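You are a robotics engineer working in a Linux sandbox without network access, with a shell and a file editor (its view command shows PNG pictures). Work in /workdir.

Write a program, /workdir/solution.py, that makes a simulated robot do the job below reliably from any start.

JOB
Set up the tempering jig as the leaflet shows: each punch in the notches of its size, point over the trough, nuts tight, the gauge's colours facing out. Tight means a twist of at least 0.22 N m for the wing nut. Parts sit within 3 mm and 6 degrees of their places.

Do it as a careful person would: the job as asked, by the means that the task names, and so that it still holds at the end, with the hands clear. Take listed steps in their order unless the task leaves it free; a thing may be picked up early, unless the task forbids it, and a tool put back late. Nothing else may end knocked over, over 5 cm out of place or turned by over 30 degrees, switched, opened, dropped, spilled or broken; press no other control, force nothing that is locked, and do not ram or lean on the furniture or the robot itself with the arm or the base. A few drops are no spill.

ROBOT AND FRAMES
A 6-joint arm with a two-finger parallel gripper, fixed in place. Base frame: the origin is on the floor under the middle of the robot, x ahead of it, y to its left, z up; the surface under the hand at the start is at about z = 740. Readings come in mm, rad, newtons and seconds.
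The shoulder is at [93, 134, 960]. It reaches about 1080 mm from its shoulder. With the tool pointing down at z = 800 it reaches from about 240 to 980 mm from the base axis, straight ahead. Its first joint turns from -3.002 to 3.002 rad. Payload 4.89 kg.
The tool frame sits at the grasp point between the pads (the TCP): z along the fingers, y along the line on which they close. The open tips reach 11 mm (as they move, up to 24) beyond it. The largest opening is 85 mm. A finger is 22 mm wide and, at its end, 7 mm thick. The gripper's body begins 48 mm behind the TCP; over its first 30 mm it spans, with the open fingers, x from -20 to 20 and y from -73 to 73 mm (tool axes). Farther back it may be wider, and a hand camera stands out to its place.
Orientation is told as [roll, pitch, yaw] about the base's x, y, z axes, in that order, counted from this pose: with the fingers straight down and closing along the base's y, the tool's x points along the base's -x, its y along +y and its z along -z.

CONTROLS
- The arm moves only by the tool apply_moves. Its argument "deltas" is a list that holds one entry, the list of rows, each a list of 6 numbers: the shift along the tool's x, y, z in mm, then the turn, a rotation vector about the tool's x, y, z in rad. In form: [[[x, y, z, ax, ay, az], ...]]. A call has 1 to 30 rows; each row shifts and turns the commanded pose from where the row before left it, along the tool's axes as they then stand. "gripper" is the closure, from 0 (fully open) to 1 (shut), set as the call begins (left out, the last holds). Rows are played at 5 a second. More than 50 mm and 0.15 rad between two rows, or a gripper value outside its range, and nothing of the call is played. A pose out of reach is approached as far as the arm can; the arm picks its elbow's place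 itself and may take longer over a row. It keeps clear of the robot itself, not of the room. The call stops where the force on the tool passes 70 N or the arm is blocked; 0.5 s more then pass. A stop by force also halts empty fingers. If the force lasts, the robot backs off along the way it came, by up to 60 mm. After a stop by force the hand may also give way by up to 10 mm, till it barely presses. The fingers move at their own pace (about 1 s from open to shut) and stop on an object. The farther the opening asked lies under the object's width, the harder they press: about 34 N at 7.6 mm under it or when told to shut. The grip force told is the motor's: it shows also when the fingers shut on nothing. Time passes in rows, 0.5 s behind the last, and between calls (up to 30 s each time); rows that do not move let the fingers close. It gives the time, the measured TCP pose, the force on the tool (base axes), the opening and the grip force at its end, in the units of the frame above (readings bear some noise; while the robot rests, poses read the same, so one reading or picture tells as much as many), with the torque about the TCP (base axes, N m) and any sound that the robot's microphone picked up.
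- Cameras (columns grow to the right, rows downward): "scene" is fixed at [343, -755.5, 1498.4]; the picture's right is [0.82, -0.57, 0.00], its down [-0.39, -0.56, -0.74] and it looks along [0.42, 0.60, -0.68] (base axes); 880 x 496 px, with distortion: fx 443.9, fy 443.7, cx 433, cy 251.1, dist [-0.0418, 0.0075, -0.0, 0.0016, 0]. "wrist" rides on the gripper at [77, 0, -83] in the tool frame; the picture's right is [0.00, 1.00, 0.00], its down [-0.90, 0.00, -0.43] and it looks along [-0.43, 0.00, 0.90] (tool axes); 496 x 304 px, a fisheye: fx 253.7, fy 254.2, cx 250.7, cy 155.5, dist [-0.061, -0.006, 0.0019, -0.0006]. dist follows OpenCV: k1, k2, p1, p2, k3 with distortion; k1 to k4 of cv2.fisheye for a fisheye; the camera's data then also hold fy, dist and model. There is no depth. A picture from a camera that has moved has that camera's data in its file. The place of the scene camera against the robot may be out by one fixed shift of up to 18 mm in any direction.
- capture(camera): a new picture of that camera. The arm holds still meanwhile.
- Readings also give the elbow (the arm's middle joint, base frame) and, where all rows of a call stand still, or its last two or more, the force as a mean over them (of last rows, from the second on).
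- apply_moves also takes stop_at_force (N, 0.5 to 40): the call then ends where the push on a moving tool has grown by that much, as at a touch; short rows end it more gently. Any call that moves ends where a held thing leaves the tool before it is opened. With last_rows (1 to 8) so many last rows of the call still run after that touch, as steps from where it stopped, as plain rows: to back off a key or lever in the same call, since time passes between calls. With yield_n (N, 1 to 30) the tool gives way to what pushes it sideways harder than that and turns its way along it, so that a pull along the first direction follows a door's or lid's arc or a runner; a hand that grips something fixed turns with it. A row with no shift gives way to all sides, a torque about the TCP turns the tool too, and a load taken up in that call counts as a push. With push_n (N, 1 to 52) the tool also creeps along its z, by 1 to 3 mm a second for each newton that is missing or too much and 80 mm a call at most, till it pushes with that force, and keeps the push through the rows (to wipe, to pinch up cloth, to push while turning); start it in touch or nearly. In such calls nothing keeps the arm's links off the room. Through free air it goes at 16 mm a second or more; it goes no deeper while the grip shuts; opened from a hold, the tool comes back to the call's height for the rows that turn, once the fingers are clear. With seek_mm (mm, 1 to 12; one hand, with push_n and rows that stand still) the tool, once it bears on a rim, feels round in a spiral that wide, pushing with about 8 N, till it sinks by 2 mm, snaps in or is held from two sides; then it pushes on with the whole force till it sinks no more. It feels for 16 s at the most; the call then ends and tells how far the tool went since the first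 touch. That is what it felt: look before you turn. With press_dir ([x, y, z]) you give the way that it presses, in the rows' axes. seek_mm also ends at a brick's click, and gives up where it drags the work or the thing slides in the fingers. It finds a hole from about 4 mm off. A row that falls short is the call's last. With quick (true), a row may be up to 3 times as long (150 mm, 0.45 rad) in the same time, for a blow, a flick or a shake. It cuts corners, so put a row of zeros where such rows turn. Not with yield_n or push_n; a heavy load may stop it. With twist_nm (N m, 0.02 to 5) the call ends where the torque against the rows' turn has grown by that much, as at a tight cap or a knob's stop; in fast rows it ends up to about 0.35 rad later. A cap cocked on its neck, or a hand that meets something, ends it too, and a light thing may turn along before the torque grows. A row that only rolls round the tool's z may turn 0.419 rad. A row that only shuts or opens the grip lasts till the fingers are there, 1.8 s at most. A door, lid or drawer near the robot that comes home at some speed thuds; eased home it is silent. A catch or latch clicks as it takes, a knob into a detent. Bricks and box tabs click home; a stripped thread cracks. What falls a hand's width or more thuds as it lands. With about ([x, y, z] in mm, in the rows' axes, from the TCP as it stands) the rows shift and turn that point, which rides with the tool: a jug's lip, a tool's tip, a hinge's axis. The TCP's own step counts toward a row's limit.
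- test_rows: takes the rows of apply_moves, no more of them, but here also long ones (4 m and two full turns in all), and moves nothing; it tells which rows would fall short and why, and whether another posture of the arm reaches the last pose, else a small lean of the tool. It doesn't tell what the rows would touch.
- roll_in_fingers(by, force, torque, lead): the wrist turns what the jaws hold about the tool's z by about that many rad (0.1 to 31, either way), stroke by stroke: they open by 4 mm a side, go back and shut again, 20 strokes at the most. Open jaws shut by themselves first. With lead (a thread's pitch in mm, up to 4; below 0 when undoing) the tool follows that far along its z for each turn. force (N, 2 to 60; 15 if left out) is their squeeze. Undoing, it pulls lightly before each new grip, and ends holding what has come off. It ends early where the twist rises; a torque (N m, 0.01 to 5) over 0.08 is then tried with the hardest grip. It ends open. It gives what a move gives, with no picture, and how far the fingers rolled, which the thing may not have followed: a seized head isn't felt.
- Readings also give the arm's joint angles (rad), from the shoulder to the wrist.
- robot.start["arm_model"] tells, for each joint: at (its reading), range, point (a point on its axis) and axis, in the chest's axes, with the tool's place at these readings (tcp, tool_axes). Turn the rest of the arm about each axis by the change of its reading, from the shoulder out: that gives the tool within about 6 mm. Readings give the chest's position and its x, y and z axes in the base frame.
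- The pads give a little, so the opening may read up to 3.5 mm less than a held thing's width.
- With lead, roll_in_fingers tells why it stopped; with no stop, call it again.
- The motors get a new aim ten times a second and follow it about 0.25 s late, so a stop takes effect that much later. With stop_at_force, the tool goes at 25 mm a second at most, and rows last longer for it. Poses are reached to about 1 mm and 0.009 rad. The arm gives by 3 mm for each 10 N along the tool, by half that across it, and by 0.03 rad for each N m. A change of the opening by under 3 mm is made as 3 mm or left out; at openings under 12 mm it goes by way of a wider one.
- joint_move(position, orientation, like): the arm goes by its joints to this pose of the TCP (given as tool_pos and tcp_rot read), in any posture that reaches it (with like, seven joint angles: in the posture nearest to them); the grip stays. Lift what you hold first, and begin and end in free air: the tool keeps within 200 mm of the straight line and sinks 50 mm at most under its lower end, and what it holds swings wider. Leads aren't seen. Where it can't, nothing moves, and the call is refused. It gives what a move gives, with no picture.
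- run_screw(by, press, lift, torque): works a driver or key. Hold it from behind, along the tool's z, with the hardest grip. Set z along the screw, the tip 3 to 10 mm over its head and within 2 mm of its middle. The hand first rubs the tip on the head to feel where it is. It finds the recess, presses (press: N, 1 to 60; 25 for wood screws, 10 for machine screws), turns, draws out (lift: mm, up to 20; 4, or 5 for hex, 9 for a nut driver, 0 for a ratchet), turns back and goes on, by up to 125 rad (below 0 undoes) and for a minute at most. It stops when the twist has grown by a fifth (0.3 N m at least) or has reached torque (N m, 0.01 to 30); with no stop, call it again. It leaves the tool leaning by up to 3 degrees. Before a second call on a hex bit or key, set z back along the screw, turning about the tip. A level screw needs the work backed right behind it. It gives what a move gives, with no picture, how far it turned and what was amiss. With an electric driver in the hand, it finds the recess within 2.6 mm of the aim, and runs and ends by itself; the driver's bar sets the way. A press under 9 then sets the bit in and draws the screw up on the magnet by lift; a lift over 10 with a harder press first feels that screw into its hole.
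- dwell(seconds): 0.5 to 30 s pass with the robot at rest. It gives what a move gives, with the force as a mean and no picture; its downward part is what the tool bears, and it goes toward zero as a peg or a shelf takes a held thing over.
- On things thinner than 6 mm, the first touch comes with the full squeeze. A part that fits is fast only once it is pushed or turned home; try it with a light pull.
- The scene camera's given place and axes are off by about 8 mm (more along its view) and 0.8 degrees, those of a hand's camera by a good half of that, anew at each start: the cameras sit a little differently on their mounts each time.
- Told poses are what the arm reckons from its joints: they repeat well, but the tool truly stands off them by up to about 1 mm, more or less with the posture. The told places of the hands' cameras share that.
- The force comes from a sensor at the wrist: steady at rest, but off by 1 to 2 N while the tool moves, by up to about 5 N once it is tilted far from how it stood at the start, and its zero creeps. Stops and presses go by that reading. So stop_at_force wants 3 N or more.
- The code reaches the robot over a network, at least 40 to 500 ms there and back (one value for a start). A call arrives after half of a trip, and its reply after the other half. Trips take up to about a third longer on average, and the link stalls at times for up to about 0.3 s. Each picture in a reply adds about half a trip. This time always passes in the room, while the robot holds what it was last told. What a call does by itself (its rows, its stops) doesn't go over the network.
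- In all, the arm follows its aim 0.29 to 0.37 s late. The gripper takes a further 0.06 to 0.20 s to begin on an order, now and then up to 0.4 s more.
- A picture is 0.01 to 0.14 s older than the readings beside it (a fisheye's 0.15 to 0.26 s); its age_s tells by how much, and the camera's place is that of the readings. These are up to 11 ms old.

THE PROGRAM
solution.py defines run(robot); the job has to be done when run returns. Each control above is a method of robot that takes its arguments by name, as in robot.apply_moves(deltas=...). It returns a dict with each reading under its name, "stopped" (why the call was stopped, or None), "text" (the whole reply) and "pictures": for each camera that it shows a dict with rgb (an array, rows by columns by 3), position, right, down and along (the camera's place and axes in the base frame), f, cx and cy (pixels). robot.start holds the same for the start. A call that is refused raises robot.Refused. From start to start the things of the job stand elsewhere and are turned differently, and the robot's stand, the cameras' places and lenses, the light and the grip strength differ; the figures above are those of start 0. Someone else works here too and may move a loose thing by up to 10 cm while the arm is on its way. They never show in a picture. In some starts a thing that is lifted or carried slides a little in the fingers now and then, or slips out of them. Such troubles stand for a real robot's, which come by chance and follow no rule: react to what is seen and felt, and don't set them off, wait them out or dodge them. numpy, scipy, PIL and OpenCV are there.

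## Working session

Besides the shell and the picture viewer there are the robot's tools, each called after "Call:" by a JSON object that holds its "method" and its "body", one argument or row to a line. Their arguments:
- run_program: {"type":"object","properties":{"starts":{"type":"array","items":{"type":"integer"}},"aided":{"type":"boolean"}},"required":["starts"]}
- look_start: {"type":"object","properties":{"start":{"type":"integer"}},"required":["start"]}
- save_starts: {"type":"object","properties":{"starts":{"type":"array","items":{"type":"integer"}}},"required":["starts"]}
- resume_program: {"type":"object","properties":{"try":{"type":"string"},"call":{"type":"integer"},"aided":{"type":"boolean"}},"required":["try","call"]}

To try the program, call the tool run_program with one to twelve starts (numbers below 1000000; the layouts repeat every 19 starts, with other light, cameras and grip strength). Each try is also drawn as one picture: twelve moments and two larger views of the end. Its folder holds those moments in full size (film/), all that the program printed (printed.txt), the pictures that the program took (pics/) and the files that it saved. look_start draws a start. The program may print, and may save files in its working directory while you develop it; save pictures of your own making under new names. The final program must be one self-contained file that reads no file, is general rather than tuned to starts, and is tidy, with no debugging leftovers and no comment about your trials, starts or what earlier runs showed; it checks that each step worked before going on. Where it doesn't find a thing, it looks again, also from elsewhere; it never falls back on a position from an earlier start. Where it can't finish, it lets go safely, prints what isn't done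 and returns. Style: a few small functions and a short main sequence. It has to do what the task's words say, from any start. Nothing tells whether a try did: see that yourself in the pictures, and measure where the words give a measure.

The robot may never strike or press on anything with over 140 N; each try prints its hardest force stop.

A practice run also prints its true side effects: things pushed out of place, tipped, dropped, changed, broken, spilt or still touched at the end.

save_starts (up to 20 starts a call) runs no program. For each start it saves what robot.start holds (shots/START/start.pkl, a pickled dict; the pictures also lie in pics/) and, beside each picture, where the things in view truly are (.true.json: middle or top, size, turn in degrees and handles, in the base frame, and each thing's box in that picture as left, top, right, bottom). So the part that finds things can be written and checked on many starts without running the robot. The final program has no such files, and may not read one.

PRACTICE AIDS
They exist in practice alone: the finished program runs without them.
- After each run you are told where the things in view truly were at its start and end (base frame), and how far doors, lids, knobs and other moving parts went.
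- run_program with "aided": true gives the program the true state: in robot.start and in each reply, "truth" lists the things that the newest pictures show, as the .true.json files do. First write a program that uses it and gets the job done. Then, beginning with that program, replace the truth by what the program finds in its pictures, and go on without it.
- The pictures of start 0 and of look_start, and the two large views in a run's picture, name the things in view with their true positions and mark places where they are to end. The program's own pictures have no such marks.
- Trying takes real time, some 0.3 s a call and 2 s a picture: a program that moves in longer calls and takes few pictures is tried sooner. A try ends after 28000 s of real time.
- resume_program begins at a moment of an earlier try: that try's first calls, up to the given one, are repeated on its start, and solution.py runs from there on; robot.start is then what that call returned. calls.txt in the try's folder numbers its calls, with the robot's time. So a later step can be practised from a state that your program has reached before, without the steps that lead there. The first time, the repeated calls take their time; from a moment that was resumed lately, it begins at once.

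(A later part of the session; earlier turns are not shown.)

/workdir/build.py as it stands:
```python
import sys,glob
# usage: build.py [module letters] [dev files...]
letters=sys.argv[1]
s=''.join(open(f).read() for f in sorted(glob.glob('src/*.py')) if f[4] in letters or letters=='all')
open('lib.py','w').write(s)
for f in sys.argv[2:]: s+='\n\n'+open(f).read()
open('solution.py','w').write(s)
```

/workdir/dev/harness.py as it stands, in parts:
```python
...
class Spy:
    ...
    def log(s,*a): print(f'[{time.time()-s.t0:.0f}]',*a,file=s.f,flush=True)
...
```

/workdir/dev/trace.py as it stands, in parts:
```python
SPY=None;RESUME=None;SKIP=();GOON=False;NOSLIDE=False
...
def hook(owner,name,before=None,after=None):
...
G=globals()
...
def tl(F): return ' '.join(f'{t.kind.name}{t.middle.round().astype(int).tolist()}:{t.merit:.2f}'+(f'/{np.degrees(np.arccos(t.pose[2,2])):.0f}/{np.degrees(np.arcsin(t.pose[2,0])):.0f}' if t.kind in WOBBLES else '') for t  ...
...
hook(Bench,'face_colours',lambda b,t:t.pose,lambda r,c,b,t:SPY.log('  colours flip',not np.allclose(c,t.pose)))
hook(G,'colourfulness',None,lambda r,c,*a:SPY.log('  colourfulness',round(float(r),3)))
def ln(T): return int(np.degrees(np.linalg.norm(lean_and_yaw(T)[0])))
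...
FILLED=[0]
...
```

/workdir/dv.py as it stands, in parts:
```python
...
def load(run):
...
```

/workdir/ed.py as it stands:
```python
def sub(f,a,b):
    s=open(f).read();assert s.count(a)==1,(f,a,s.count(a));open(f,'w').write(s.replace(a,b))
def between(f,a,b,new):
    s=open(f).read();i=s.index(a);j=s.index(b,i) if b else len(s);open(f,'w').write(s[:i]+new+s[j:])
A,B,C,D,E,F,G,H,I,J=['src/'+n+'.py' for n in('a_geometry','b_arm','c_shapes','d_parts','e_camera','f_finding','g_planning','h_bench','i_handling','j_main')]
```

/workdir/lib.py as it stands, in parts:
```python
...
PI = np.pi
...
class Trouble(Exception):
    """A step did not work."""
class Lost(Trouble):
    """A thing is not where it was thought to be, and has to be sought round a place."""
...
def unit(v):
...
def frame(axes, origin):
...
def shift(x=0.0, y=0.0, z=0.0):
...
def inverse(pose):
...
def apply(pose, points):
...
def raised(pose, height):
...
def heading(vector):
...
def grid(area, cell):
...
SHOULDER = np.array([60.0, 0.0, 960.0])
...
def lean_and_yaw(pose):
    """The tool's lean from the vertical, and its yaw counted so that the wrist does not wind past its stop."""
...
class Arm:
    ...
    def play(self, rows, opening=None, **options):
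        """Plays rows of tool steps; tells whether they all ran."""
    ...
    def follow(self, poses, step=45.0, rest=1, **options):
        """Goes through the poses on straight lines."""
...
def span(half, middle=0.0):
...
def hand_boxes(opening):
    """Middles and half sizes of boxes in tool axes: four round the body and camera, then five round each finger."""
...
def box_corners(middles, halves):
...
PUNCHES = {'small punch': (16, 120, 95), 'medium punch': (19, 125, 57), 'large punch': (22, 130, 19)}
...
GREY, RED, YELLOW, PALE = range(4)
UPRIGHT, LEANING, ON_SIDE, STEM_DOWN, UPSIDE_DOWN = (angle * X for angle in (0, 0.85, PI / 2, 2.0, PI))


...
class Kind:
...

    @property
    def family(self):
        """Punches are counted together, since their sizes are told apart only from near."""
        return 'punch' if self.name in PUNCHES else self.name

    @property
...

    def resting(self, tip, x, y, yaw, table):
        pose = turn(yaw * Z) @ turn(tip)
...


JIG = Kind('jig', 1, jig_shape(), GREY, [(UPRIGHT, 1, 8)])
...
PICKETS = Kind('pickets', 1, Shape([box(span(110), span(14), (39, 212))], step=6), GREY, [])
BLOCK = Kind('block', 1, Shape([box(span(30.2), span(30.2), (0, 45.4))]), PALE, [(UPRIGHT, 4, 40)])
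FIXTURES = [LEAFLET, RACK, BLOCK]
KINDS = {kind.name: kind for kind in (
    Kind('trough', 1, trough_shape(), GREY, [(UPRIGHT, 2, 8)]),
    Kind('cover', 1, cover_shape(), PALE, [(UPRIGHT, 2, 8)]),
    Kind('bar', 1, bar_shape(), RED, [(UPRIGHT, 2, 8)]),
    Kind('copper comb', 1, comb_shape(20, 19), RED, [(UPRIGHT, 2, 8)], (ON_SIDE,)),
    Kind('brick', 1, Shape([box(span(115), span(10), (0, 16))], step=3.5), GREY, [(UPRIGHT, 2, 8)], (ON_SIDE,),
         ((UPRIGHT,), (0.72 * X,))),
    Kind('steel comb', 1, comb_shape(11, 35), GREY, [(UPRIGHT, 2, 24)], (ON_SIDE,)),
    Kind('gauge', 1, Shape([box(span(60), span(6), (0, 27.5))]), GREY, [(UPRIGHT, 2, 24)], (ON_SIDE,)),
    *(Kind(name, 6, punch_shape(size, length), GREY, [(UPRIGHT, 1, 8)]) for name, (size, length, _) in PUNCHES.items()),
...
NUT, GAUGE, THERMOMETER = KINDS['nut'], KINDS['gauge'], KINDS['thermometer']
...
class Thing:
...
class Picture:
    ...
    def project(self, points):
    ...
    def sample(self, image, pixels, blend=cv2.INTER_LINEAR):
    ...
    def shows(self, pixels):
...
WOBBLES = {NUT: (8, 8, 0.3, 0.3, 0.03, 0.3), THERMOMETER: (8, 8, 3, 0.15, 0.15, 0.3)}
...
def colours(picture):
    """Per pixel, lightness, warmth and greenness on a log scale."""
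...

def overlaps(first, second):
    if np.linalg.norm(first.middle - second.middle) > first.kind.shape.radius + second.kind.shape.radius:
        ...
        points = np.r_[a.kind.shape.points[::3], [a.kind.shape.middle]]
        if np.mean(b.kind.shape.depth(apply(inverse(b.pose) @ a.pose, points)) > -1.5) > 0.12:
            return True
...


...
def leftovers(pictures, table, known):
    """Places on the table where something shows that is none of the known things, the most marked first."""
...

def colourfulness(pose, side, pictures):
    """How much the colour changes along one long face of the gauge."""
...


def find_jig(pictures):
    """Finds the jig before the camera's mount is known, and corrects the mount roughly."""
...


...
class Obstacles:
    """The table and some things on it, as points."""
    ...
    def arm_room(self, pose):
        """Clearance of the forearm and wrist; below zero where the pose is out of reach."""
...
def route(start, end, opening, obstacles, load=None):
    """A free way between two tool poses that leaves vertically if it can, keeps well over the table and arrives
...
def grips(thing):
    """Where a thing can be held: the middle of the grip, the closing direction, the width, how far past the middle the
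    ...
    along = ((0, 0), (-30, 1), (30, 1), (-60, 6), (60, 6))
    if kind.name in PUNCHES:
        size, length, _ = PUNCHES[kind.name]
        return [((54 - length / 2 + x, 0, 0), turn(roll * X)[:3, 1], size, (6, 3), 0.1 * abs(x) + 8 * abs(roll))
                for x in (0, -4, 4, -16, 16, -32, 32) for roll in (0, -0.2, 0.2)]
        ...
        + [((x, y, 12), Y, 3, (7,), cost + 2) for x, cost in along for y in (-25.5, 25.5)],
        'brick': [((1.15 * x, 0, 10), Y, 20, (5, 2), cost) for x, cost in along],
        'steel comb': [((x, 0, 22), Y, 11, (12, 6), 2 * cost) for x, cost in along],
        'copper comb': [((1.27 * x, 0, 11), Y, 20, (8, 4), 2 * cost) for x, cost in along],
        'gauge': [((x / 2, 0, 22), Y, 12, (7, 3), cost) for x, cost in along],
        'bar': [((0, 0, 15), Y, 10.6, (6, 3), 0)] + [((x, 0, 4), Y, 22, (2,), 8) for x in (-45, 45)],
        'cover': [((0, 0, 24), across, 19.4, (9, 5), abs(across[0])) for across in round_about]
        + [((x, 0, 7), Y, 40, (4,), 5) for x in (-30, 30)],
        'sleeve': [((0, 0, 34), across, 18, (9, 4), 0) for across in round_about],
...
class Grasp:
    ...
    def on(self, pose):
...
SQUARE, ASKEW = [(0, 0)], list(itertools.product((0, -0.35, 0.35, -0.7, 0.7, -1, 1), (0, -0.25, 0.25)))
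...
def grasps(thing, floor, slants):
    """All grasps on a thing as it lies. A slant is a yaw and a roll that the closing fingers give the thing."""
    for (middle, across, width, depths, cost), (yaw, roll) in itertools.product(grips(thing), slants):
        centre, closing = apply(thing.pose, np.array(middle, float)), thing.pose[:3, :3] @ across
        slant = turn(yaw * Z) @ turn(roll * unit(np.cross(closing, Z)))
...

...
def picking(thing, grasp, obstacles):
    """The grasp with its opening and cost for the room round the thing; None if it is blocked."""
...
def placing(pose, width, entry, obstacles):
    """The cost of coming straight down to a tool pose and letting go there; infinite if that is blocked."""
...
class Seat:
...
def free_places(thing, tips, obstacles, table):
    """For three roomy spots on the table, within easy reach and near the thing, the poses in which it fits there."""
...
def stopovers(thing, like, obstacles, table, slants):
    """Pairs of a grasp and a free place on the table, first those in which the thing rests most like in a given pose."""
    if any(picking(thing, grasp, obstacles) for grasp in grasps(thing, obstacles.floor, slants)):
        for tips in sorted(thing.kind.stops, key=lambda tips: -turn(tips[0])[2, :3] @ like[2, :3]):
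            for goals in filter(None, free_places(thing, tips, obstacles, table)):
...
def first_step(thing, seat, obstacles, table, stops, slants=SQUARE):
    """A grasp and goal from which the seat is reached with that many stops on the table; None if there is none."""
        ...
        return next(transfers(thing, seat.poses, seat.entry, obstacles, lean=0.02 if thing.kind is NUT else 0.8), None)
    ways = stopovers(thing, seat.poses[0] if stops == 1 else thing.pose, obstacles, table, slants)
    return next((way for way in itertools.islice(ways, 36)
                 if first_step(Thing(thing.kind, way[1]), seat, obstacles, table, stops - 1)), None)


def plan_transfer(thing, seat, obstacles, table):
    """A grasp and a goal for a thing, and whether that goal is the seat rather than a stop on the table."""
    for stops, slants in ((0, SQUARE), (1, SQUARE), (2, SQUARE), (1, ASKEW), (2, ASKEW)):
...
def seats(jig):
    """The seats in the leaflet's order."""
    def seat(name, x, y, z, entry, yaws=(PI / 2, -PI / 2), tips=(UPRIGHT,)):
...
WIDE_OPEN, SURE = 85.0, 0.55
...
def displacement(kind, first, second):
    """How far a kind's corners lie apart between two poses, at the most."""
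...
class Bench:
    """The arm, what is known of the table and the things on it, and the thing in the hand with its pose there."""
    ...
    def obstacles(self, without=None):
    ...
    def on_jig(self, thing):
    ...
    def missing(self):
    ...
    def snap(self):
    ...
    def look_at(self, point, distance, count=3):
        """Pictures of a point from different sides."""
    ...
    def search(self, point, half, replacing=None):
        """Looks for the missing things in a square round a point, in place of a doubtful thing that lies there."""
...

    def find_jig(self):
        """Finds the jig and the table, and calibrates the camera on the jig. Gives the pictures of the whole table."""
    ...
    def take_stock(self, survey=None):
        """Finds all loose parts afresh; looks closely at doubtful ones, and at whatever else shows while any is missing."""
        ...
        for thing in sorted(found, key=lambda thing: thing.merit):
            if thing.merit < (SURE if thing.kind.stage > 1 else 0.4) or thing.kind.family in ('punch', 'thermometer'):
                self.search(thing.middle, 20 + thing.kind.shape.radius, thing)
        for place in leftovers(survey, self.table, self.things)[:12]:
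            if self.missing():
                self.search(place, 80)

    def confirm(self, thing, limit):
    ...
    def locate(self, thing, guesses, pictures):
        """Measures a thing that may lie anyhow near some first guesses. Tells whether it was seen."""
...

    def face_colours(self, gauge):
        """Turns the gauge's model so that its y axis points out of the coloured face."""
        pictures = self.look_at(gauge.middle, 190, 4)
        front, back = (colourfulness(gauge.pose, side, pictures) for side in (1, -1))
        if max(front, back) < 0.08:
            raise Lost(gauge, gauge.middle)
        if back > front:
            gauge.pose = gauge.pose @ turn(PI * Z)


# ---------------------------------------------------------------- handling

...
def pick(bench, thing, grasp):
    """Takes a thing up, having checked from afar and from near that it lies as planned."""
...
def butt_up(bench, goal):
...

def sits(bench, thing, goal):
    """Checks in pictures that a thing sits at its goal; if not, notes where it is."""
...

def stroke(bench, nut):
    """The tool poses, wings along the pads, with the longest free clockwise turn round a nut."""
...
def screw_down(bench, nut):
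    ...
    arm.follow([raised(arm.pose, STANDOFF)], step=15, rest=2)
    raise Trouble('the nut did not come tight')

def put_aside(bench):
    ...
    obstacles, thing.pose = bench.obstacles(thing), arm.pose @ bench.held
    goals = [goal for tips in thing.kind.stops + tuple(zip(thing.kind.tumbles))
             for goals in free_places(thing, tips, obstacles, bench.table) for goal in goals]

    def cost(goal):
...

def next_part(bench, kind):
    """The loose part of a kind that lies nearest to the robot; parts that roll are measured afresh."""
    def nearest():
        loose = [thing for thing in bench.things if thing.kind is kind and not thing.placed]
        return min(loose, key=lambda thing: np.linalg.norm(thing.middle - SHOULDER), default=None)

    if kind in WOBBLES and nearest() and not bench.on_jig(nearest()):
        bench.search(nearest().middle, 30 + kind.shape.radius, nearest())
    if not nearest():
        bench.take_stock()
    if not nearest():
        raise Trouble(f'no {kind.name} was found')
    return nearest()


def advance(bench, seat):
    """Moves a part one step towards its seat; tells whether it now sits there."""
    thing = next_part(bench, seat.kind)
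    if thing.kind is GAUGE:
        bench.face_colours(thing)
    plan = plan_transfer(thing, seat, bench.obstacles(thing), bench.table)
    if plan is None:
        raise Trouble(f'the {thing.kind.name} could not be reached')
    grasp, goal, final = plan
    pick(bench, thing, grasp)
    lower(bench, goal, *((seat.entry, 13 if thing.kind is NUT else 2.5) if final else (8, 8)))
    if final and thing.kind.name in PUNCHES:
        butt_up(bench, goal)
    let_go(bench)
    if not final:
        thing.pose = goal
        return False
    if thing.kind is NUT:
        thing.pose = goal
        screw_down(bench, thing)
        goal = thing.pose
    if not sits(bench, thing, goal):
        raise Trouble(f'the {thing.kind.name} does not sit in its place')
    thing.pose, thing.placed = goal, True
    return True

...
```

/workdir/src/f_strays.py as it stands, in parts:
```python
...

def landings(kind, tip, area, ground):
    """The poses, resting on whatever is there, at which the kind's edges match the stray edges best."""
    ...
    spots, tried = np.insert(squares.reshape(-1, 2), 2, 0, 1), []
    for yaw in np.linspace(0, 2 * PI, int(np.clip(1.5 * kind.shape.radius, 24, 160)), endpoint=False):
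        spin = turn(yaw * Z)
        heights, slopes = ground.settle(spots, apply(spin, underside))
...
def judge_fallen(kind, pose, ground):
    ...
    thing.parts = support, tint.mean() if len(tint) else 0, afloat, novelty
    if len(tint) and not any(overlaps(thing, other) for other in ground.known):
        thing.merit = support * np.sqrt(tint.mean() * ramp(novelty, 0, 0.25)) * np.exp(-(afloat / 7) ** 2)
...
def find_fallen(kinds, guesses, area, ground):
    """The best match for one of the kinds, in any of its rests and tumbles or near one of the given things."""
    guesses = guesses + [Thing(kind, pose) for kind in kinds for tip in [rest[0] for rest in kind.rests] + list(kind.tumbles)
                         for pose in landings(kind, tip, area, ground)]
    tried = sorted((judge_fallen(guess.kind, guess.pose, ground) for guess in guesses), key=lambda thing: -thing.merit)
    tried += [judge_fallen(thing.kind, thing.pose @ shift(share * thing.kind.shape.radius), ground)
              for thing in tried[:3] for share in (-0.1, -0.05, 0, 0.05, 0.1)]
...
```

```bash
cd /workdir && cat > tmp/e2.py <<'EOF'
from ed import *
S='src/f_strays.py'
sub(D,"UPRIGHT, LEANING, ON_SIDE, STEM_DOWN, UPSIDE_DOWN = (angle * X for angle in (0, 0.85, PI / 2, 2.0, PI))",
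"UPRIGHT, LEANING, ON_SIDE, STEM_DOWN, UPSIDE_DOWN = (angle * X for angle in (0, 0.85, PI / 2, 2.0, PI))\nON_END = PI / 2 * Y")
sub(D,'''GREY, [(UPRIGHT, 2, 24)], (ON_SIDE,)),
    *(''','''GREY, [(UPRIGHT, 2, 24)], (ON_SIDE,),
         ((UPRIGHT,), (ON_END, -ON_END))),
    *(''')
sub(D,'''    def resting(self''','''    @property
    def ways_to_lie(self):
        return self.stops + tuple(zip(self.tumbles))

    def resting(self''')
sub(F,"def overlaps(first, second):","def overlaps(first, second, depth=-1.5):")
sub(F,"points)) > -1.5) > 0.12","points)) > depth) > 0.12")
between(F,"def colourfulness","def find_jig",'''def warming(pose, side, pictures):
    """How much warmer the colours on one long face of the gauge are towards its x axis than away from it."""
    points, changes = apply(pose, np.insert(grid((span(50), (8, 21)), 2.0), 1, 6 * side, 2)), [0.0]
    for picture in pictures:
        pixels = picture.project(points)
        if side * unit(picture.pose[:3, 3] - pose[:3, 3]) @ pose[:3, 1] > 0.3 and picture.shows(pixels).mean() > 0.7:
            cold, warm = np.array_split(picture.sample(colours(picture), pixels)[picture.shows(pixels).all(1), :, 1], 2)
            changes.append(warm.mean() - cold.mean() if warm.size else 0.0)
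    return max(changes, key=abs)


''')
sub(S,"def landings(kind, tip, area, ground):","def landings(kind, tip, alike, area, ground):")
sub(S,'''    for yaw in np.linspace(0, 2 * PI, int(np.clip(1.5 * kind.shape.radius, 24, 160)), endpoint=False):
''','''    for yaw in np.arange(0, 2 * PI / alike, np.clip(4 / kind.shape.radius, 0.04, 0.26)) if alike else [0]:
''')
sub(S,"overlaps(thing, other) for","overlaps(thing, other, 1.5) for")
sub(S,'''    guesses = guesses + [Thing(kind, pose) for kind in kinds for tip in [rest[0] for rest in kind.rests] + list(kind.tumbles)
                         for pose in landings(kind, tip, area, ground)]
''','''    guesses = guesses + [Thing(kind, pose) for kind in kinds
                         for tip, alike, *_ in kind.rests + [(tip, 1) for tip in kind.tumbles]
                         for pose in landings(kind, tip, alike, area, ground)]
''')
# planning
sub(G,'''    if kind.name in PUNCHES:
        size, length, _ = PUNCHES[kind.name]
        return [((54''','''    height = kind.shape.corners[:, 2].max()
    tooth = [((0, 0, height - below), X, 14.3, (4, 1), 15 - below / 2) for below in (3, 6, 9, 12)]
    if kind.name in PUNCHES:
        size, length, _ = PUNCHES[kind.name]
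        return [((54''')
sub(G,'''(5, 2), cost) for x, cost in along],
        'steel comb': [((x, 0, 22), Y, 11, (12, 6), 2 * cost) for x, cost in along],
        'copper comb': [((1.27 * x, 0, 11), Y, 20, (8, 4), 2 * cost) for x, cost in along],
        'gauge': [((x / 2, 0, 22), Y, 12, (7, 3), cost) for x, cost in along],
''','''(5, 2), cost) for x, cost in along]
        + [((x, y, 8), Z, 16, (2.5,), cost) for x, cost in along for y in (-7, 7)],
        'steel comb': [((x, 0, 22), Y, 11, (12, 6), 2 * cost) for x, cost in along] + tooth,
        'copper comb': [((1.27 * x, 0, 11), Y, 20, (8, 4), 2 * cost) for x, cost in along] + tooth,
        'gauge': [((x / 2, 0, 22), Y, 12, (7, 3), cost) for x, cost in along]
        + [((x / 2, 0, 14), *across, (4, 1), cost + 8) for x, cost in along for across in ((Y, 12), (Z, 27.5))],
''')
sub(G,'''    for (middle, across, width, depths, cost), (yaw, roll) in itertools.product(grips(thing), slants):
''','''    lowest = apply(thing.pose, thing.kind.shape.corners)[:, 2].min()
    floor = lowest if lowest > floor + 4 else floor
    for (middle, across, width, depths, cost), (yaw, roll) in itertools.product(grips(thing), slants):
''')
sub(G,"sorted(thing.kind.stops, key","sorted(thing.kind.ways_to_lie, key")
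sub(I,'''    goals = [goal for tips in thing.kind.stops + tuple(zip(thing.kind.tumbles))
             for goals in free_places(thing, tips, obstacles, bench.table) for goal in goals]
''','''    goals = [goal for tips in thing.kind.ways_to_lie for goals in free_places(thing, tips, obstacles, bench.table)
             for goal in goals]
''')
# bench
sub(H,'''    def find_jig(self):''','''    def seek(self, kinds, point, half, lost=None):
        """Looks for a part of one of the kinds that may have fallen anyhow, in a square round a point."""
        pictures = self.look_at(point, 150 + 0.8 * half, 4)
        if not pictures:
            raise Trouble('there was no place to look from')
        self.things = [thing for thing in self.things if thing is not lost]
        guesses = [Thing(seat.kind, pose) for seat in seats(self.jig.pose) if seat.kind in kinds
                   for pose in seat.poses[:12:2] if np.linalg.norm(pose[:2, 3] - point[:2]) < half]
        ground = Ground(point, pictures, self.things, self.table)
        best = find_fallen(kinds, guesses + [lost] * bool(lost), (span(half, point[0]), span(half, point[1])), ground)
        if best.merit > 0.33:
            self.things.append(best)

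    def find_jig(self):''')
sub(H,'''            if thing.merit < (SURE if thing.kind.stage > 1 else 0.4) or thing.kind.family in ('punch', 'thermometer'):
''','''            if thing.merit < (SURE if thing.kind.stage > 1 else 0.4) or thing.kind in WOBBLES or thing.kind.name in PUNCHES:
''')
sub(H,'''        for place in leftovers(survey, self.table, self.things)[:12]:
            if self.missing():
                self.search(place, 80)
''','''        on_jig = [(apply(self.jig.pose, y * Y), 110) for y in (-70, 70)]
        for place, half in [(place, 80) for place in leftovers(survey, self.table, self.things)[:12]] + on_jig:
            if self.missing():
                self.seek(list(self.missing()), place, half)
''')
between(H,"    def face_colours",None,'''    def face_colours(self, gauge):
        """Turns the gauge's model so that its y axis points out of the coloured face and its x axis to the warm end."""
        pictures, middle = self.look_at(gauge.middle, 190, 4), gauge.kind.shape.middle
        change, side = max(((warming(gauge.pose, side, pictures), side) for side in (1, -1)), key=lambda face: abs(face[0]))
        if abs(change) < 0.35:
            if abs(gauge.pose[2, 1]) < 0.7:
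                raise Lost(gauge, gauge.middle)
            change, side = 1, -np.sign(gauge.pose[2, 1])
        axes = np.diag([np.sign(change), side, np.sign(change) * side])
        gauge.pose = gauge.pose @ frame(axes, middle - axes @ middle)
''')
between(I,"def sits(","def stroke",'''def seated(thing, goal, height):
    """Whether a thing lies at a goal, or up to some height above it."""
    moved = apply(thing.pose, thing.kind.shape.corners) - apply(goal, thing.kind.shape.corners)
    aside = np.linalg.norm(thing.middle[:2] - apply(goal, thing.kind.shape.middle)[:2])
    return aside < 3 and abs(moved[:, 2]).max() < height and abs(moved[:, :2]).max() < 10


def sits(bench, thing, goal):
    """Checks in pictures that a thing sits at its goal; if not, notes where it is."""
    middle = apply(goal, thing.kind.shape.middle)
    pictures = [bench.snap()] + bench.look_at(middle, 150 + 0.5 * thing.kind.shape.radius, 2)
    if not bench.locate(thing, (goal, thing.pose), pictures):
        raise Lost(thing, middle)
    return seated(thing, goal, 4)


''')
sub(I,"    raise Trouble('the nut did not come tight')","    raise Lost(nut, nut.middle)")
between(J,"def next_part",None,'''def next_part(bench, kind):
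    """A loose part of a kind: one that lies on the jig, or else the nearest to the robot."""
    def loose():
        return [thing for thing in bench.things if thing.kind is kind and not thing.placed]

    if not loose():
        bench.take_stock()
    if not loose():
        raise Trouble(f'no {kind.name} was found')
    return min(loose(), key=lambda thing: (not bench.on_jig(thing), np.linalg.norm(thing.middle - SHOULDER)))


def move(bench, thing, seat, allowed):
    """Takes a part to its seat and gives the goal there, or to a stop on the table and gives None."""
    plan = plan_transfer(thing, seat, bench.obstacles(thing), bench.table)
    if plan is None:
        raise Trouble(f'the {thing.kind.name} could not be reached')
    grasp, goal, final = plan
    pick(bench, thing, grasp)
    lower(bench, goal, *((seat.entry, allowed) if final else (8, 8)))
    if final and thing.kind.name in PUNCHES:
        butt_up(bench, goal)
    let_go(bench)
    if final:
        return goal
    bench.seek([thing.kind], thing.middle, 40, thing)
    return None


def advance(bench, seat):
    """Brings a part one step towards its seat; tells whether it now sits there."""
    thing, allowed = next_part(bench, seat.kind), 13 if seat.kind is NUT else 2.5
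    if thing.kind is GAUGE:
        bench.face_colours(thing)
    goal = min(seat.poses, key=lambda pose: displacement(thing.kind, thing.pose, pose))
    if not seated(thing, goal, allowed):
        goal = move(bench, thing, seat, allowed)
        if goal is None:
            return False
    if thing.kind is NUT:
        thing.pose = goal
        screw_down(bench, thing)
        goal = thing.pose
    if not sits(bench, thing, goal):
        raise Trouble(f'the {thing.kind.name} does not sit in its place')
    thing.pose, thing.placed = goal, True
    return True


def recover(bench, trouble):
    """Empties the hand and looks for what has slipped out of it or has been lost."""
    thing = bench.load
    if thing:
        bench.arm.play([np.zeros(6)] * 3)
        if holding(bench):
            put_aside(bench)
        else:
            thing.pose, bench.load = bench.arm.pose @ bench.held, None
        bench.seek([thing.kind], np.r_[thing.middle[:2], bench.table.height], 130, thing)
    elif isinstance(trouble, Lost):
        kinds = [kind for kind in KINDS.values() if kind.family == trouble.thing.kind.family]
        bench.seek(kinds, np.r_[trouble.place[:2], bench.table.height], 130, trouble.thing)


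def fill(bench, seat):
    trouble = None
    for _ in range(12):
        try:
            recover(bench, trouble)
            trouble = None
            if advance(bench, seat):
                return
        except Trouble as error:
            trouble = error
    raise trouble or Trouble(f'the {seat.kind.name} did not reach its place')


def stand_back(bench):
    """Sets down whatever is still held, and raises the hand."""
    arm = bench.arm
    if bench.load and holding(bench):
        with contextlib.suppress(Trouble):
            put_aside(bench)
    if bench.load and holding(bench):
        arm.follow([raised(arm.pose, bench.table.height - arm.pose[2, 3])], step=4, stop_at_force=4)
        let_go(bench)
    arm.follow([raised(arm.pose, max(0, 1000 - arm.pose[2, 3]))])


def run(robot):
    bench, todo = Bench(robot), None
    try:
        bench.take_stock(bench.find_jig())
        todo = seats(bench.jig.pose)
        while todo:
            fill(bench, todo[0])
            todo.pop(0)
        print('The jig is set up.')
    except (Trouble, robot.Refused) as trouble:
        print(f'Stopped: {trouble}. Not done:', ', '.join(seat.kind.name for seat in todo) if todo else 'everything')
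    stand_back(bench)
''')
T='dev/trace.py'
sub(T,"hook(G,'colourfulness',None,lambda r,c,*a:SPY.log('  colourfulness',round(float(r),3)))","""hook(G,'warming',None,lambda r,c,*a:SPY.log('  warming',round(float(r),2)))
def fallen(r,c,kinds,guesses,area,g):
    SPY.log('fallen',tl([r]),r.pose[2,:3].round(2),np.round(r.parts,2))
    pickle.dump(dict(kinds=[k.name for k in kinds],guesses=[(t.kind.name,t.pose) for t in guesses],area=area,caps=list(range(len(SPY.pics)-len(g.pictures),len(SPY.pics))),known=[(t.kind.name,t.pose) for t in g.known],best=(r.kind.name,r.pose,r.merit),mount=g.pictures[0].camera.mount,wood=g.pictures[0].camera.wood,height=g.table.height),open(f'seek{SPY.n}.pkl','wb'))
hook(G,'find_fallen',None,fallen)""")
EOF
PYTHONPATH=. python tmp/e2.py && python build.py all && cat t9.py
```

```text
from dv import *
import sys
def desc(T):
    l,y=lean_and_yaw(T);return f'{np.degrees(np.linalg.norm(l)):.0f}'
def work(s):
    cv2.setNumThreads(1)
    d=pickle.load(open(f'tmp/old/found{s}.pkl','rb'));K={k.name:k for k in [JIG,PICKETS,*FIXTURES,*KINDS.values()]}
    F=[Thing(K[n],p,m) for n,p,m in d['things']];T=d['outline'];out=[];t0=time.time();here=tool_pose((600,0,1000),0)
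    for seat in seats(F[0].pose):
        c=[f for f in F if f.kind is seat.kind and not f.placed]
        if not c: out.append(seat.kind.name+':MISSING');continue
        th=min(c,key=lambda f:np.linalg.norm(f.middle-SHOULDER));O=Obstacles([f for f in F if f is not th],T);txt=seat.kind.name[:4]+':'
        for k in range(4):
            t=time.time();p=plan_transfer(th,seat,O,T)
            if p is None: txt+=f'NOPLAN{th.middle[:2].round()}';break
            g,goal,fin=p;a=g.on(th.pose);b=goal@g.tool
            r1=route(here,a@shift(z=-STANDOFF),g.opening,Obstacles(F,T));r2=route(a,raised(b,seat.entry+15 if fin else 20),g.width,O,(th.kind.shape,inverse(g.tool)))
            here=b@shift(z=-STANDOFF)
            txt+=f"{desc(a)}/{desc(b)}"+('' if r1 else '!R1')+('' if r2 else '!R2')+(f'w{g.width:.0f}' if th.kind.name in('trough','thermometer','nut') else '')+('s' if not np.allclose(g.squaring,np.eye(4)) else '')+(f'({time.time()-t:.0f}s)' if time.time()-t>8 else '')+('' if fin else '>');th.pose=goal
            if fin:break
        th.pose=th.pose if p and fin else seat.poses[0];th.placed=True
        if not txt.endswith(':0/0'): out.append(txt)
    print(s,round(time.time()-t0),' '.join(out),flush=True)
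if __name__=='__main__':
    from multiprocessing import Pool
    Pool(2).map(work,list(eval(sys.argv[1])),1)
```

```bash
cd /workdir && cat > t25.py <<'E'
from dv import *
import sys
def desc(T):
    l,y=lean_and_yaw(T);return f'{np.degrees(np.linalg.norm(l)):.0f}'
def work(s):
    cv2.setNumThreads(1);rng=np.random.default_rng(s)
    d=pickle.load(open(f'tmp/old/found{s}.pkl','rb'));K={k.name:k for k in [JIG,PICKETS,*FIXTURES,*KINDS.values()]}
    F=[Thing(K[n],p,m) for n,p,m in d['things']];T=d['outline'];out=[];t0=time.time()
    for seat in seats(F[0].pose):
        c=[f for f in F if f.kind is seat.kind and not f.placed]
        if not c: continue
        th=min(c,key=lambda f:np.linalg.norm(f.middle-SHOULDER));O=Obstacles([f for f in F if f is not th],T);txt=seat.kind.name[:4]+':'
        if seat.kind.tumbles:
            m=th.middle
            for _ in range(200):
                f=rng.uniform(0,.6);xy=m[:2]*(1-f)+f*F[0].middle[:2]
                th.pose=th.kind.resting(ON_SIDE*(rng.choice([-1,1]) if th.kind is GAUGE else 1),*xy,rng.uniform(0,7),T.height)
                if O.tree.query(apply(th.pose,th.kind.shape.cloud))[0].min()>8: break
            for k in range(5):
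                t=time.time();p=plan_transfer(th,seat,O,T)
                if p is None: txt+=f'NOPLAN{th.middle[:2].round()}({time.time()-t:.0f}s)';break
                g,goal,fin=p;a=g.on(th.pose);b=goal@g.tool
                r2=route(a,raised(b,seat.entry+15 if fin else 20),g.width,O,(th.kind.shape,inverse(g.tool)))
                txt+=f"{desc(a)}/{desc(b)}"+('' if r2 else '!R2')+f'w{g.width:.0f}'+(f'({time.time()-t:.0f}s)' if time.time()-t>8 else '')+('' if fin else '>');th.pose=goal
                if th.kind.name=='brick' and .6<goal[2,2]<.9: th.pose=th.kind.resting(UPRIGHT,*goal[:2,3],heading(goal[:3,0]),T.height)
                if fin:break
            out.append(txt)
        th.pose=seat.poses[0];th.placed=True
    print(s,round(time.time()-t0),' '.join(out),flush=True)
if __name__=='__main__':
    from multiprocessing import Pool
    Pool(2).map(work,list(eval(sys.argv[1])),1)
E
export OMP_NUM_THREADS=1 OPENBLAS_NUM_THREADS=1; timeout 560 python t25.py 'range(6)'
```

```text
0 246 bric:NOPLAN[720. 137.](230s) stee:10/10w14>60/30w14 copp:20/20w14>60/30w14 slee:45/45w18 slee:0/0w18>45/45w18 coll:60/30w23 coll:60/30w23 gaug:38/52w28>45/45w12
1 281 bric:NOPLAN[747.  74.](262s) stee:60/30w14 copp:20/20w14>60/30w14 slee:45/45w18 slee:0/0w18>52/38w18 coll:0/0w23>60/30w23 coll:0/0w23>54/38w23 gaug:38/52w28>45/45w12
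2 249 bric:NOPLAN[517. 179.](233s) stee:45/45w14 copp:20/20w14>60/30w14 slee:45/45w18 slee:45/45w18 coll:0/0w23>54/38w23 coll:60/30w23 gaug:38/52w28>45/45w12
3 262 bric:NOPLAN[623.  96.](248s) stee:NOPLAN[692. 109.](3s) copp:20/20w14>60/30w14 slee:45/45w18 slee:0/0w18>45/45w18 coll:60/30w23 coll:54/38w23 gaug:38/52w28>45/45w12
```

```bash
cd /workdir && cat > t26.py <<'E'
from dv import *
k=KINDS['brick'];th=Thing(k,k.resting(ON_SIDE,600,0,0,740));goal=k.resting(.72*X,600,0,0,740)
class T: height=740
O=Obstacles([Thing(BLOCK,shift(900,400,740))],T)
for g in grasps(th,740,SQUARE):
    if g.cost<1 and abs(g.width-16)<.1:
        p=goal@g.tool;m,h=hand_boxes(21);print(g.tool[:3,3].round(1),picking(th,g,O) is not None,(apply(p,box_corners(m,h))[...,2].min(1)-740).round(1),O.arm_room(p),placing(p,16,20,O))
E
python t26.py
```

```text
[ 0.  15.7  8. ] True [17.  42.8 59.4 62.7 15.3 26.5 40.4 51.3 69.5 -6.2 -3.6 12.6  1.7 -1.7] 62.60775261099434 inf
[ 0.  15.7  8. ] False [17.  42.8 59.4 62.7 -6.2 -3.6 12.6  1.7 -1.7 15.3 26.5 40.4 51.3 69.5] -1.0 inf
[ 0.  28.4  8. ] True [25.4 51.2 67.7 71.  23.6 34.8 48.7 59.7 77.8  2.2  4.7 20.9 10.   6.6] 70.9449299715825 3.270744517838511
[-0.7 28.6  8. ] True [22.8 46.  55.4 74.3 22.7 34.2 46.5 58.  76.   1.3  4.2 18.7  8.4  4.8] 69.68102055132897 4.277885142125185
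[ 0.7 28.6  8. ] True [22.8 46.  71.4 63.8 22.7 34.2 46.5 58.  76.   1.3  4.2 18.7  8.4  4.8] 69.68102055132897 4.277885142125185
[-1.7 29.3  8. ] True [19.5 39.6 42.2 76.2 22.6 34.3 44.4 56.4 73.8  1.2  4.2 16.6  6.8  2.6] 65.89181478700607 4.406557117822017
[ 1.7 29.3  8. ] True [19.5 39.6 73.8 55.4 22.6 34.3 44.4 56.4 73.8  1.2  4.2 16.6  6.8  2.6] 65.89181478700607 4.406557117822017
[ 0.  28.4  8. ] False [25.4 51.2 67.7 71.   2.2  4.7 20.9 10.   6.6 23.6 34.8 48.7 59.7 77.8] -1.0 inf
[ 0.7 28.6  8. ] False [22.8 46.  55.4 74.3  1.3  4.2 18.7  8.4  4.8 22.7 34.2 46.5 58.  76. ] 69.68102055132897 7.28688428824174
[-0.7 28.6  8. ] False [22.8 46.  71.4 63.8  1.3  4.2 18.7  8.4  4.8 22.7 34.2 46.5 58.  76. ] -1.0 inf
[ 1.7 29.3  8. ] False [19.5 39.6 42.2 76.2  1.2  4.2 16.6  6.8  2.6 22.6 34.3 44.4 56.4 73.8] 65.89181478700607 6.750988228908544
[-1.7 29.3  8. ] False [19.5 39.6 73.8 55.4  1.2  4.2 16.6  6.8  2.6 22.6 34.3 44.4 56.4 73.8] -1.0 inf
```

```bash
cd /workdir && cat > tmp/e3.py <<'EOF'
from ed import *
sub(G,'''    ways = stopovers(thing, seat.poses[0] if stops == 1 else thing.pose, obstacles, table, slants)
    return next((way for way in itertools.islice(ways, 36)
                 if first_step(Thing(thing.kind, way[1]), seat, obstacles, table, stops - 1)), None)
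''','''    ways = stopovers(thing, seat.poses[0] if stops == 1 else thing.pose, obstacles, table, slants)
    for grasp, goal in itertools.islice(ways, 36):
        upright = thing.kind.resting(UPRIGHT, *goal[:2, 3], heading(goal[:3, 0]), table.height)
        if first_step(Thing(thing.kind, upright if goal[2, 2] > 0.7 else goal), seat, obstacles, table, stops - 1):
            return grasp, goal
    return None
''')
EOF
PYTHONPATH=. python tmp/e3.py && python build.py all; export OMP_NUM_THREADS=1 OPENBLAS_NUM_THREADS=1; timeout 560 python t25.py 'range(19)'
```

```text
0 19 bric:0/49w16>0/0w20 stee:10/10w14>60/30w14 copp:20/20w14>60/30w14 slee:45/45w18 slee:0/0w18>45/45w18 coll:60/30w23 coll:60/30w23 gaug:38/52w28>45/45w12
1 23 bric:0/49w16>0/0w20 stee:60/30w14 copp:20/20w14>60/30w14 slee:45/45w18 slee:0/0w18>52/38w18 coll:0/0w23>60/30w23 coll:0/0w23>54/38w23 gaug:38/52w28>45/45w12
2 21 bric:0/49w16>0/0w20 stee:45/45w14 copp:20/20w14>60/30w14 slee:45/45w18 slee:45/45w18 coll:0/0w23>54/38w23 coll:60/30w23 gaug:38/52w28>45/45w12
3 17 bric:0/49w16>0/0w20 stee:NOPLAN[692. 109.](3s) copp:20/20w14>60/30w14 slee:45/45w18 slee:0/0w18>45/45w18 coll:60/30w23 coll:54/38w23 gaug:38/52w28>45/45w12
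4 56 bric:0/49w16>0/0w20 stee:45/45w14 copp:52/38w14 slee:45/45w18 slee:30/60w18>0/0w18 coll:0/0w23>61/30w23 coll:47/47w23>54/38w23 gaug:0/0w28(30s)>38/52w28>45/45w12
5 61 bric:0/49w16>0/0w20 stee:10/10w14>60/30w14 copp:52/38w14 slee:38/52w18>0/0w18 slee:45/45w18 coll:0/0w23>60/30w23 coll:0/0w23>54/38w23 gaug:0/0w28(37s)>38/52w28>45/45w12
6 50 bric:0/49w16>0/0w20 stee:10/10w14>60/30w14 copp:52/38w14 slee:45/45w18 slee:38/52w18>0/0w18 coll:60/30w23 coll:61/30w23 gaug:0/0w28(31s)>38/52w28>45/45w12
7 59 bric:0/49w16>0/0w20 stee:10/10w14>60/30w14 copp:52/38w14 slee:45/45w18 slee:0/0w18>45/45w18 coll:60/30w23 coll:33/33w23>60/30w23 gaug:0/0w28(36s)>38/52w28>45/45w12
8 20 bric:0/49w16>0/0w20 stee:45/45w14 copp:20/20w14>60/30w14 slee:45/45w18 slee:0/0w18>45/45w18 coll:60/30w23 coll:0/0w23>54/38w23 gaug:38/52w28>52/38w12
9 17 bric:0/49w16>0/0w20 stee:10/10w14>60/30w14 copp:52/38w14 slee:45/45w18 slee:0/0w18>45/45w18 coll:60/30w23 coll:0/0w23>54/38w23 gaug:38/52w28>45/45w12
10 22 bric:0/49w16>0/0w20 stee:45/45w14 copp:52/38w14 slee:45/45w18 slee:0/0w18>45/45w18 coll:0/0w23>61/30w23 coll:NOPLAN[ 815. -641.](4s) gaug:38/52w28>45/45w12
12 16 bric:0/49w16>0/0w20 stee:45/45w14 copp:60/30w14 slee:45/45w18 slee:45/45w18 coll:60/30w23 coll:0/0w23>54/38w23 gaug:38/52w28>45/45w12
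11 49 bric:0/49w16>0/0w20 stee:45/45w14 copp:60/30w14 slee:45/45w18 slee:0/0w18>45/45w18 coll:0/0w23>60/30w23 coll:0/0w23>60/30w23 gaug:0/0w28(25s)>38/52w28>45/45w12
14 20 bric:0/49w16>0/0w20 stee:10/10w14>45/45w14 copp:52/38w14 slee:45/45w18 slee:45/45w18 coll:60/30w23 coll:0/0w23>61/30w23 gaug:38/52w28>45/45w12
13 55 bric:0/49w16>0/0w20 stee:45/45w14 copp:20/20w14>60/30w14 slee:45/45w18 slee:38/52w18>0/0w18 coll:60/30w23 coll:60/30w23 gaug:0/0w28(37s)>38/52w28>45/45w12
15 22 bric:0/49w16>0/0w20 stee:10/10w14>45/45w14 copp:52/38w14 slee:30/60w18>0/0w18 slee:20/20w18>45/45w18 coll:61/30w23 coll:60/30w23 gaug:38/52w28>45/45w12
17 24 bric:0/49w16>0/0w20 stee:45/45w14 copp:20/20w14>52/38w14 slee:45/45w18 slee:45/45w18 coll:60/30w23 coll:0/0w23>60/30w23 gaug:38/52w28>52/38w12
16 56 bric:0/49w16>0/0w20 stee:45/45w14 copp:60/30w14 slee:45/45w18 slee:0/0w18>45/45w18 coll:54/38w23 coll:10/10w23>60/30w23 gaug:0/0w28(33s)>38/52w28>45/45w12
18 48 bric:0/49w16>0/0w20 stee:45/45w14 copp:20/20w14>52/38w14 slee:38/52w18>0/0w18 slee:0/0w18>45/45w18 coll:60/30w23 coll:54/38w23 gaug:0/0w28(29s)>38/52w28>45/45w12
```

```bash
cd /workdir && cat > dev/drops.py <<'E'
DROPPED=set();_lower=G['lower'];_fill=G['fill'];CUR=[None];RNG=[None];MODES=None
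def fill_d(b,s): CUR[0]=s;return _fill(b,s)
G['fill']=fill_d
def lower_d(b,goal,entry,allowed):
    if RNG[0] is None: RNG[0]=np.random.default_rng(int(abs(b.jig.pose[0,3])*100)+FILLED[0])
    rng=RNG[0];k=b.load.kind;arm=b.arm
    if id(CUR[0]) in DROPPED or entry==8 or (MODES and k.name not in MODES): return _lower(b,goal,entry,allowed)
    DROPPED.add(id(CUR[0]));u=rng.random()
    mode=MODES[k.name] if MODES else ('tilt' if k.tumbles and u<.55 and k.name!='collar' else 'mid' if u>.75 else 'jig')
    if mode=='tilt':
        O=b.obstacles(b.load);b.load.pose=arm.pose@b.held
        c=[raised(g,14)@inverse(b.held) for gs in free_places(b.load,(.95*X,-.95*X),O,b.table) for g in gs]
        if k.name=='sleeve': c=[shift(*t[:3,3])@turn(s*.8*(arm.pose[:3,1]))@frame(arm.pose[:3,:3],0) for t in c[:1] for s in(1,-1)]
        c=[t for t in c if placing(t,arm.width+10,20,O)<np.inf]
        if c: b.travel(c[0])
        else: mode='mid'
    if mode!='tilt':
        way=[arm.pose]
        for p in route(arm.pose,raised(goal@inverse(b.held),entry+12),arm.width,b.obstacles(b.load),(k.shape,b.held)): way+=line(way[-1],p,16)
        mid=[apply(p@b.held,k.shape.middle) for p in way];gm=apply(goal,k.shape.middle)
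        over=[i for i,m in enumerate(mid) if (abs(apply(inverse(b.jig.pose),m)[:2])<(105,155)).all() and np.linalg.norm((m-gm)[:2])>12]
        i=rng.choice(over) if mode=='jig' and over else int(len(way)*rng.uniform(.15,.6))
        arm.follow(way[1:i+1],45)
    SPY.log('DROP',mode,k.name,apply(inverse(b.jig.pose)@arm.pose@b.held,k.shape.middle).round())
    arm.play([np.zeros(6)]*4,arm.width+14);arm.follow([raised(arm.pose,25)],step=12);arm.grip(0)
    if arm.width>1.5: arm.grip(60);arm.width=0
    b.held=inverse(arm.pose)@raised(arm.pose,-25)@b.held
    raise Trouble('dev drop')
G['lower']=lower_d
E
python build.py all dev/harness.py dev/trace.py dev/drops.py && python -c "import ast;ast.parse(open('solution.py').read())"
```

```text
(no output)
```

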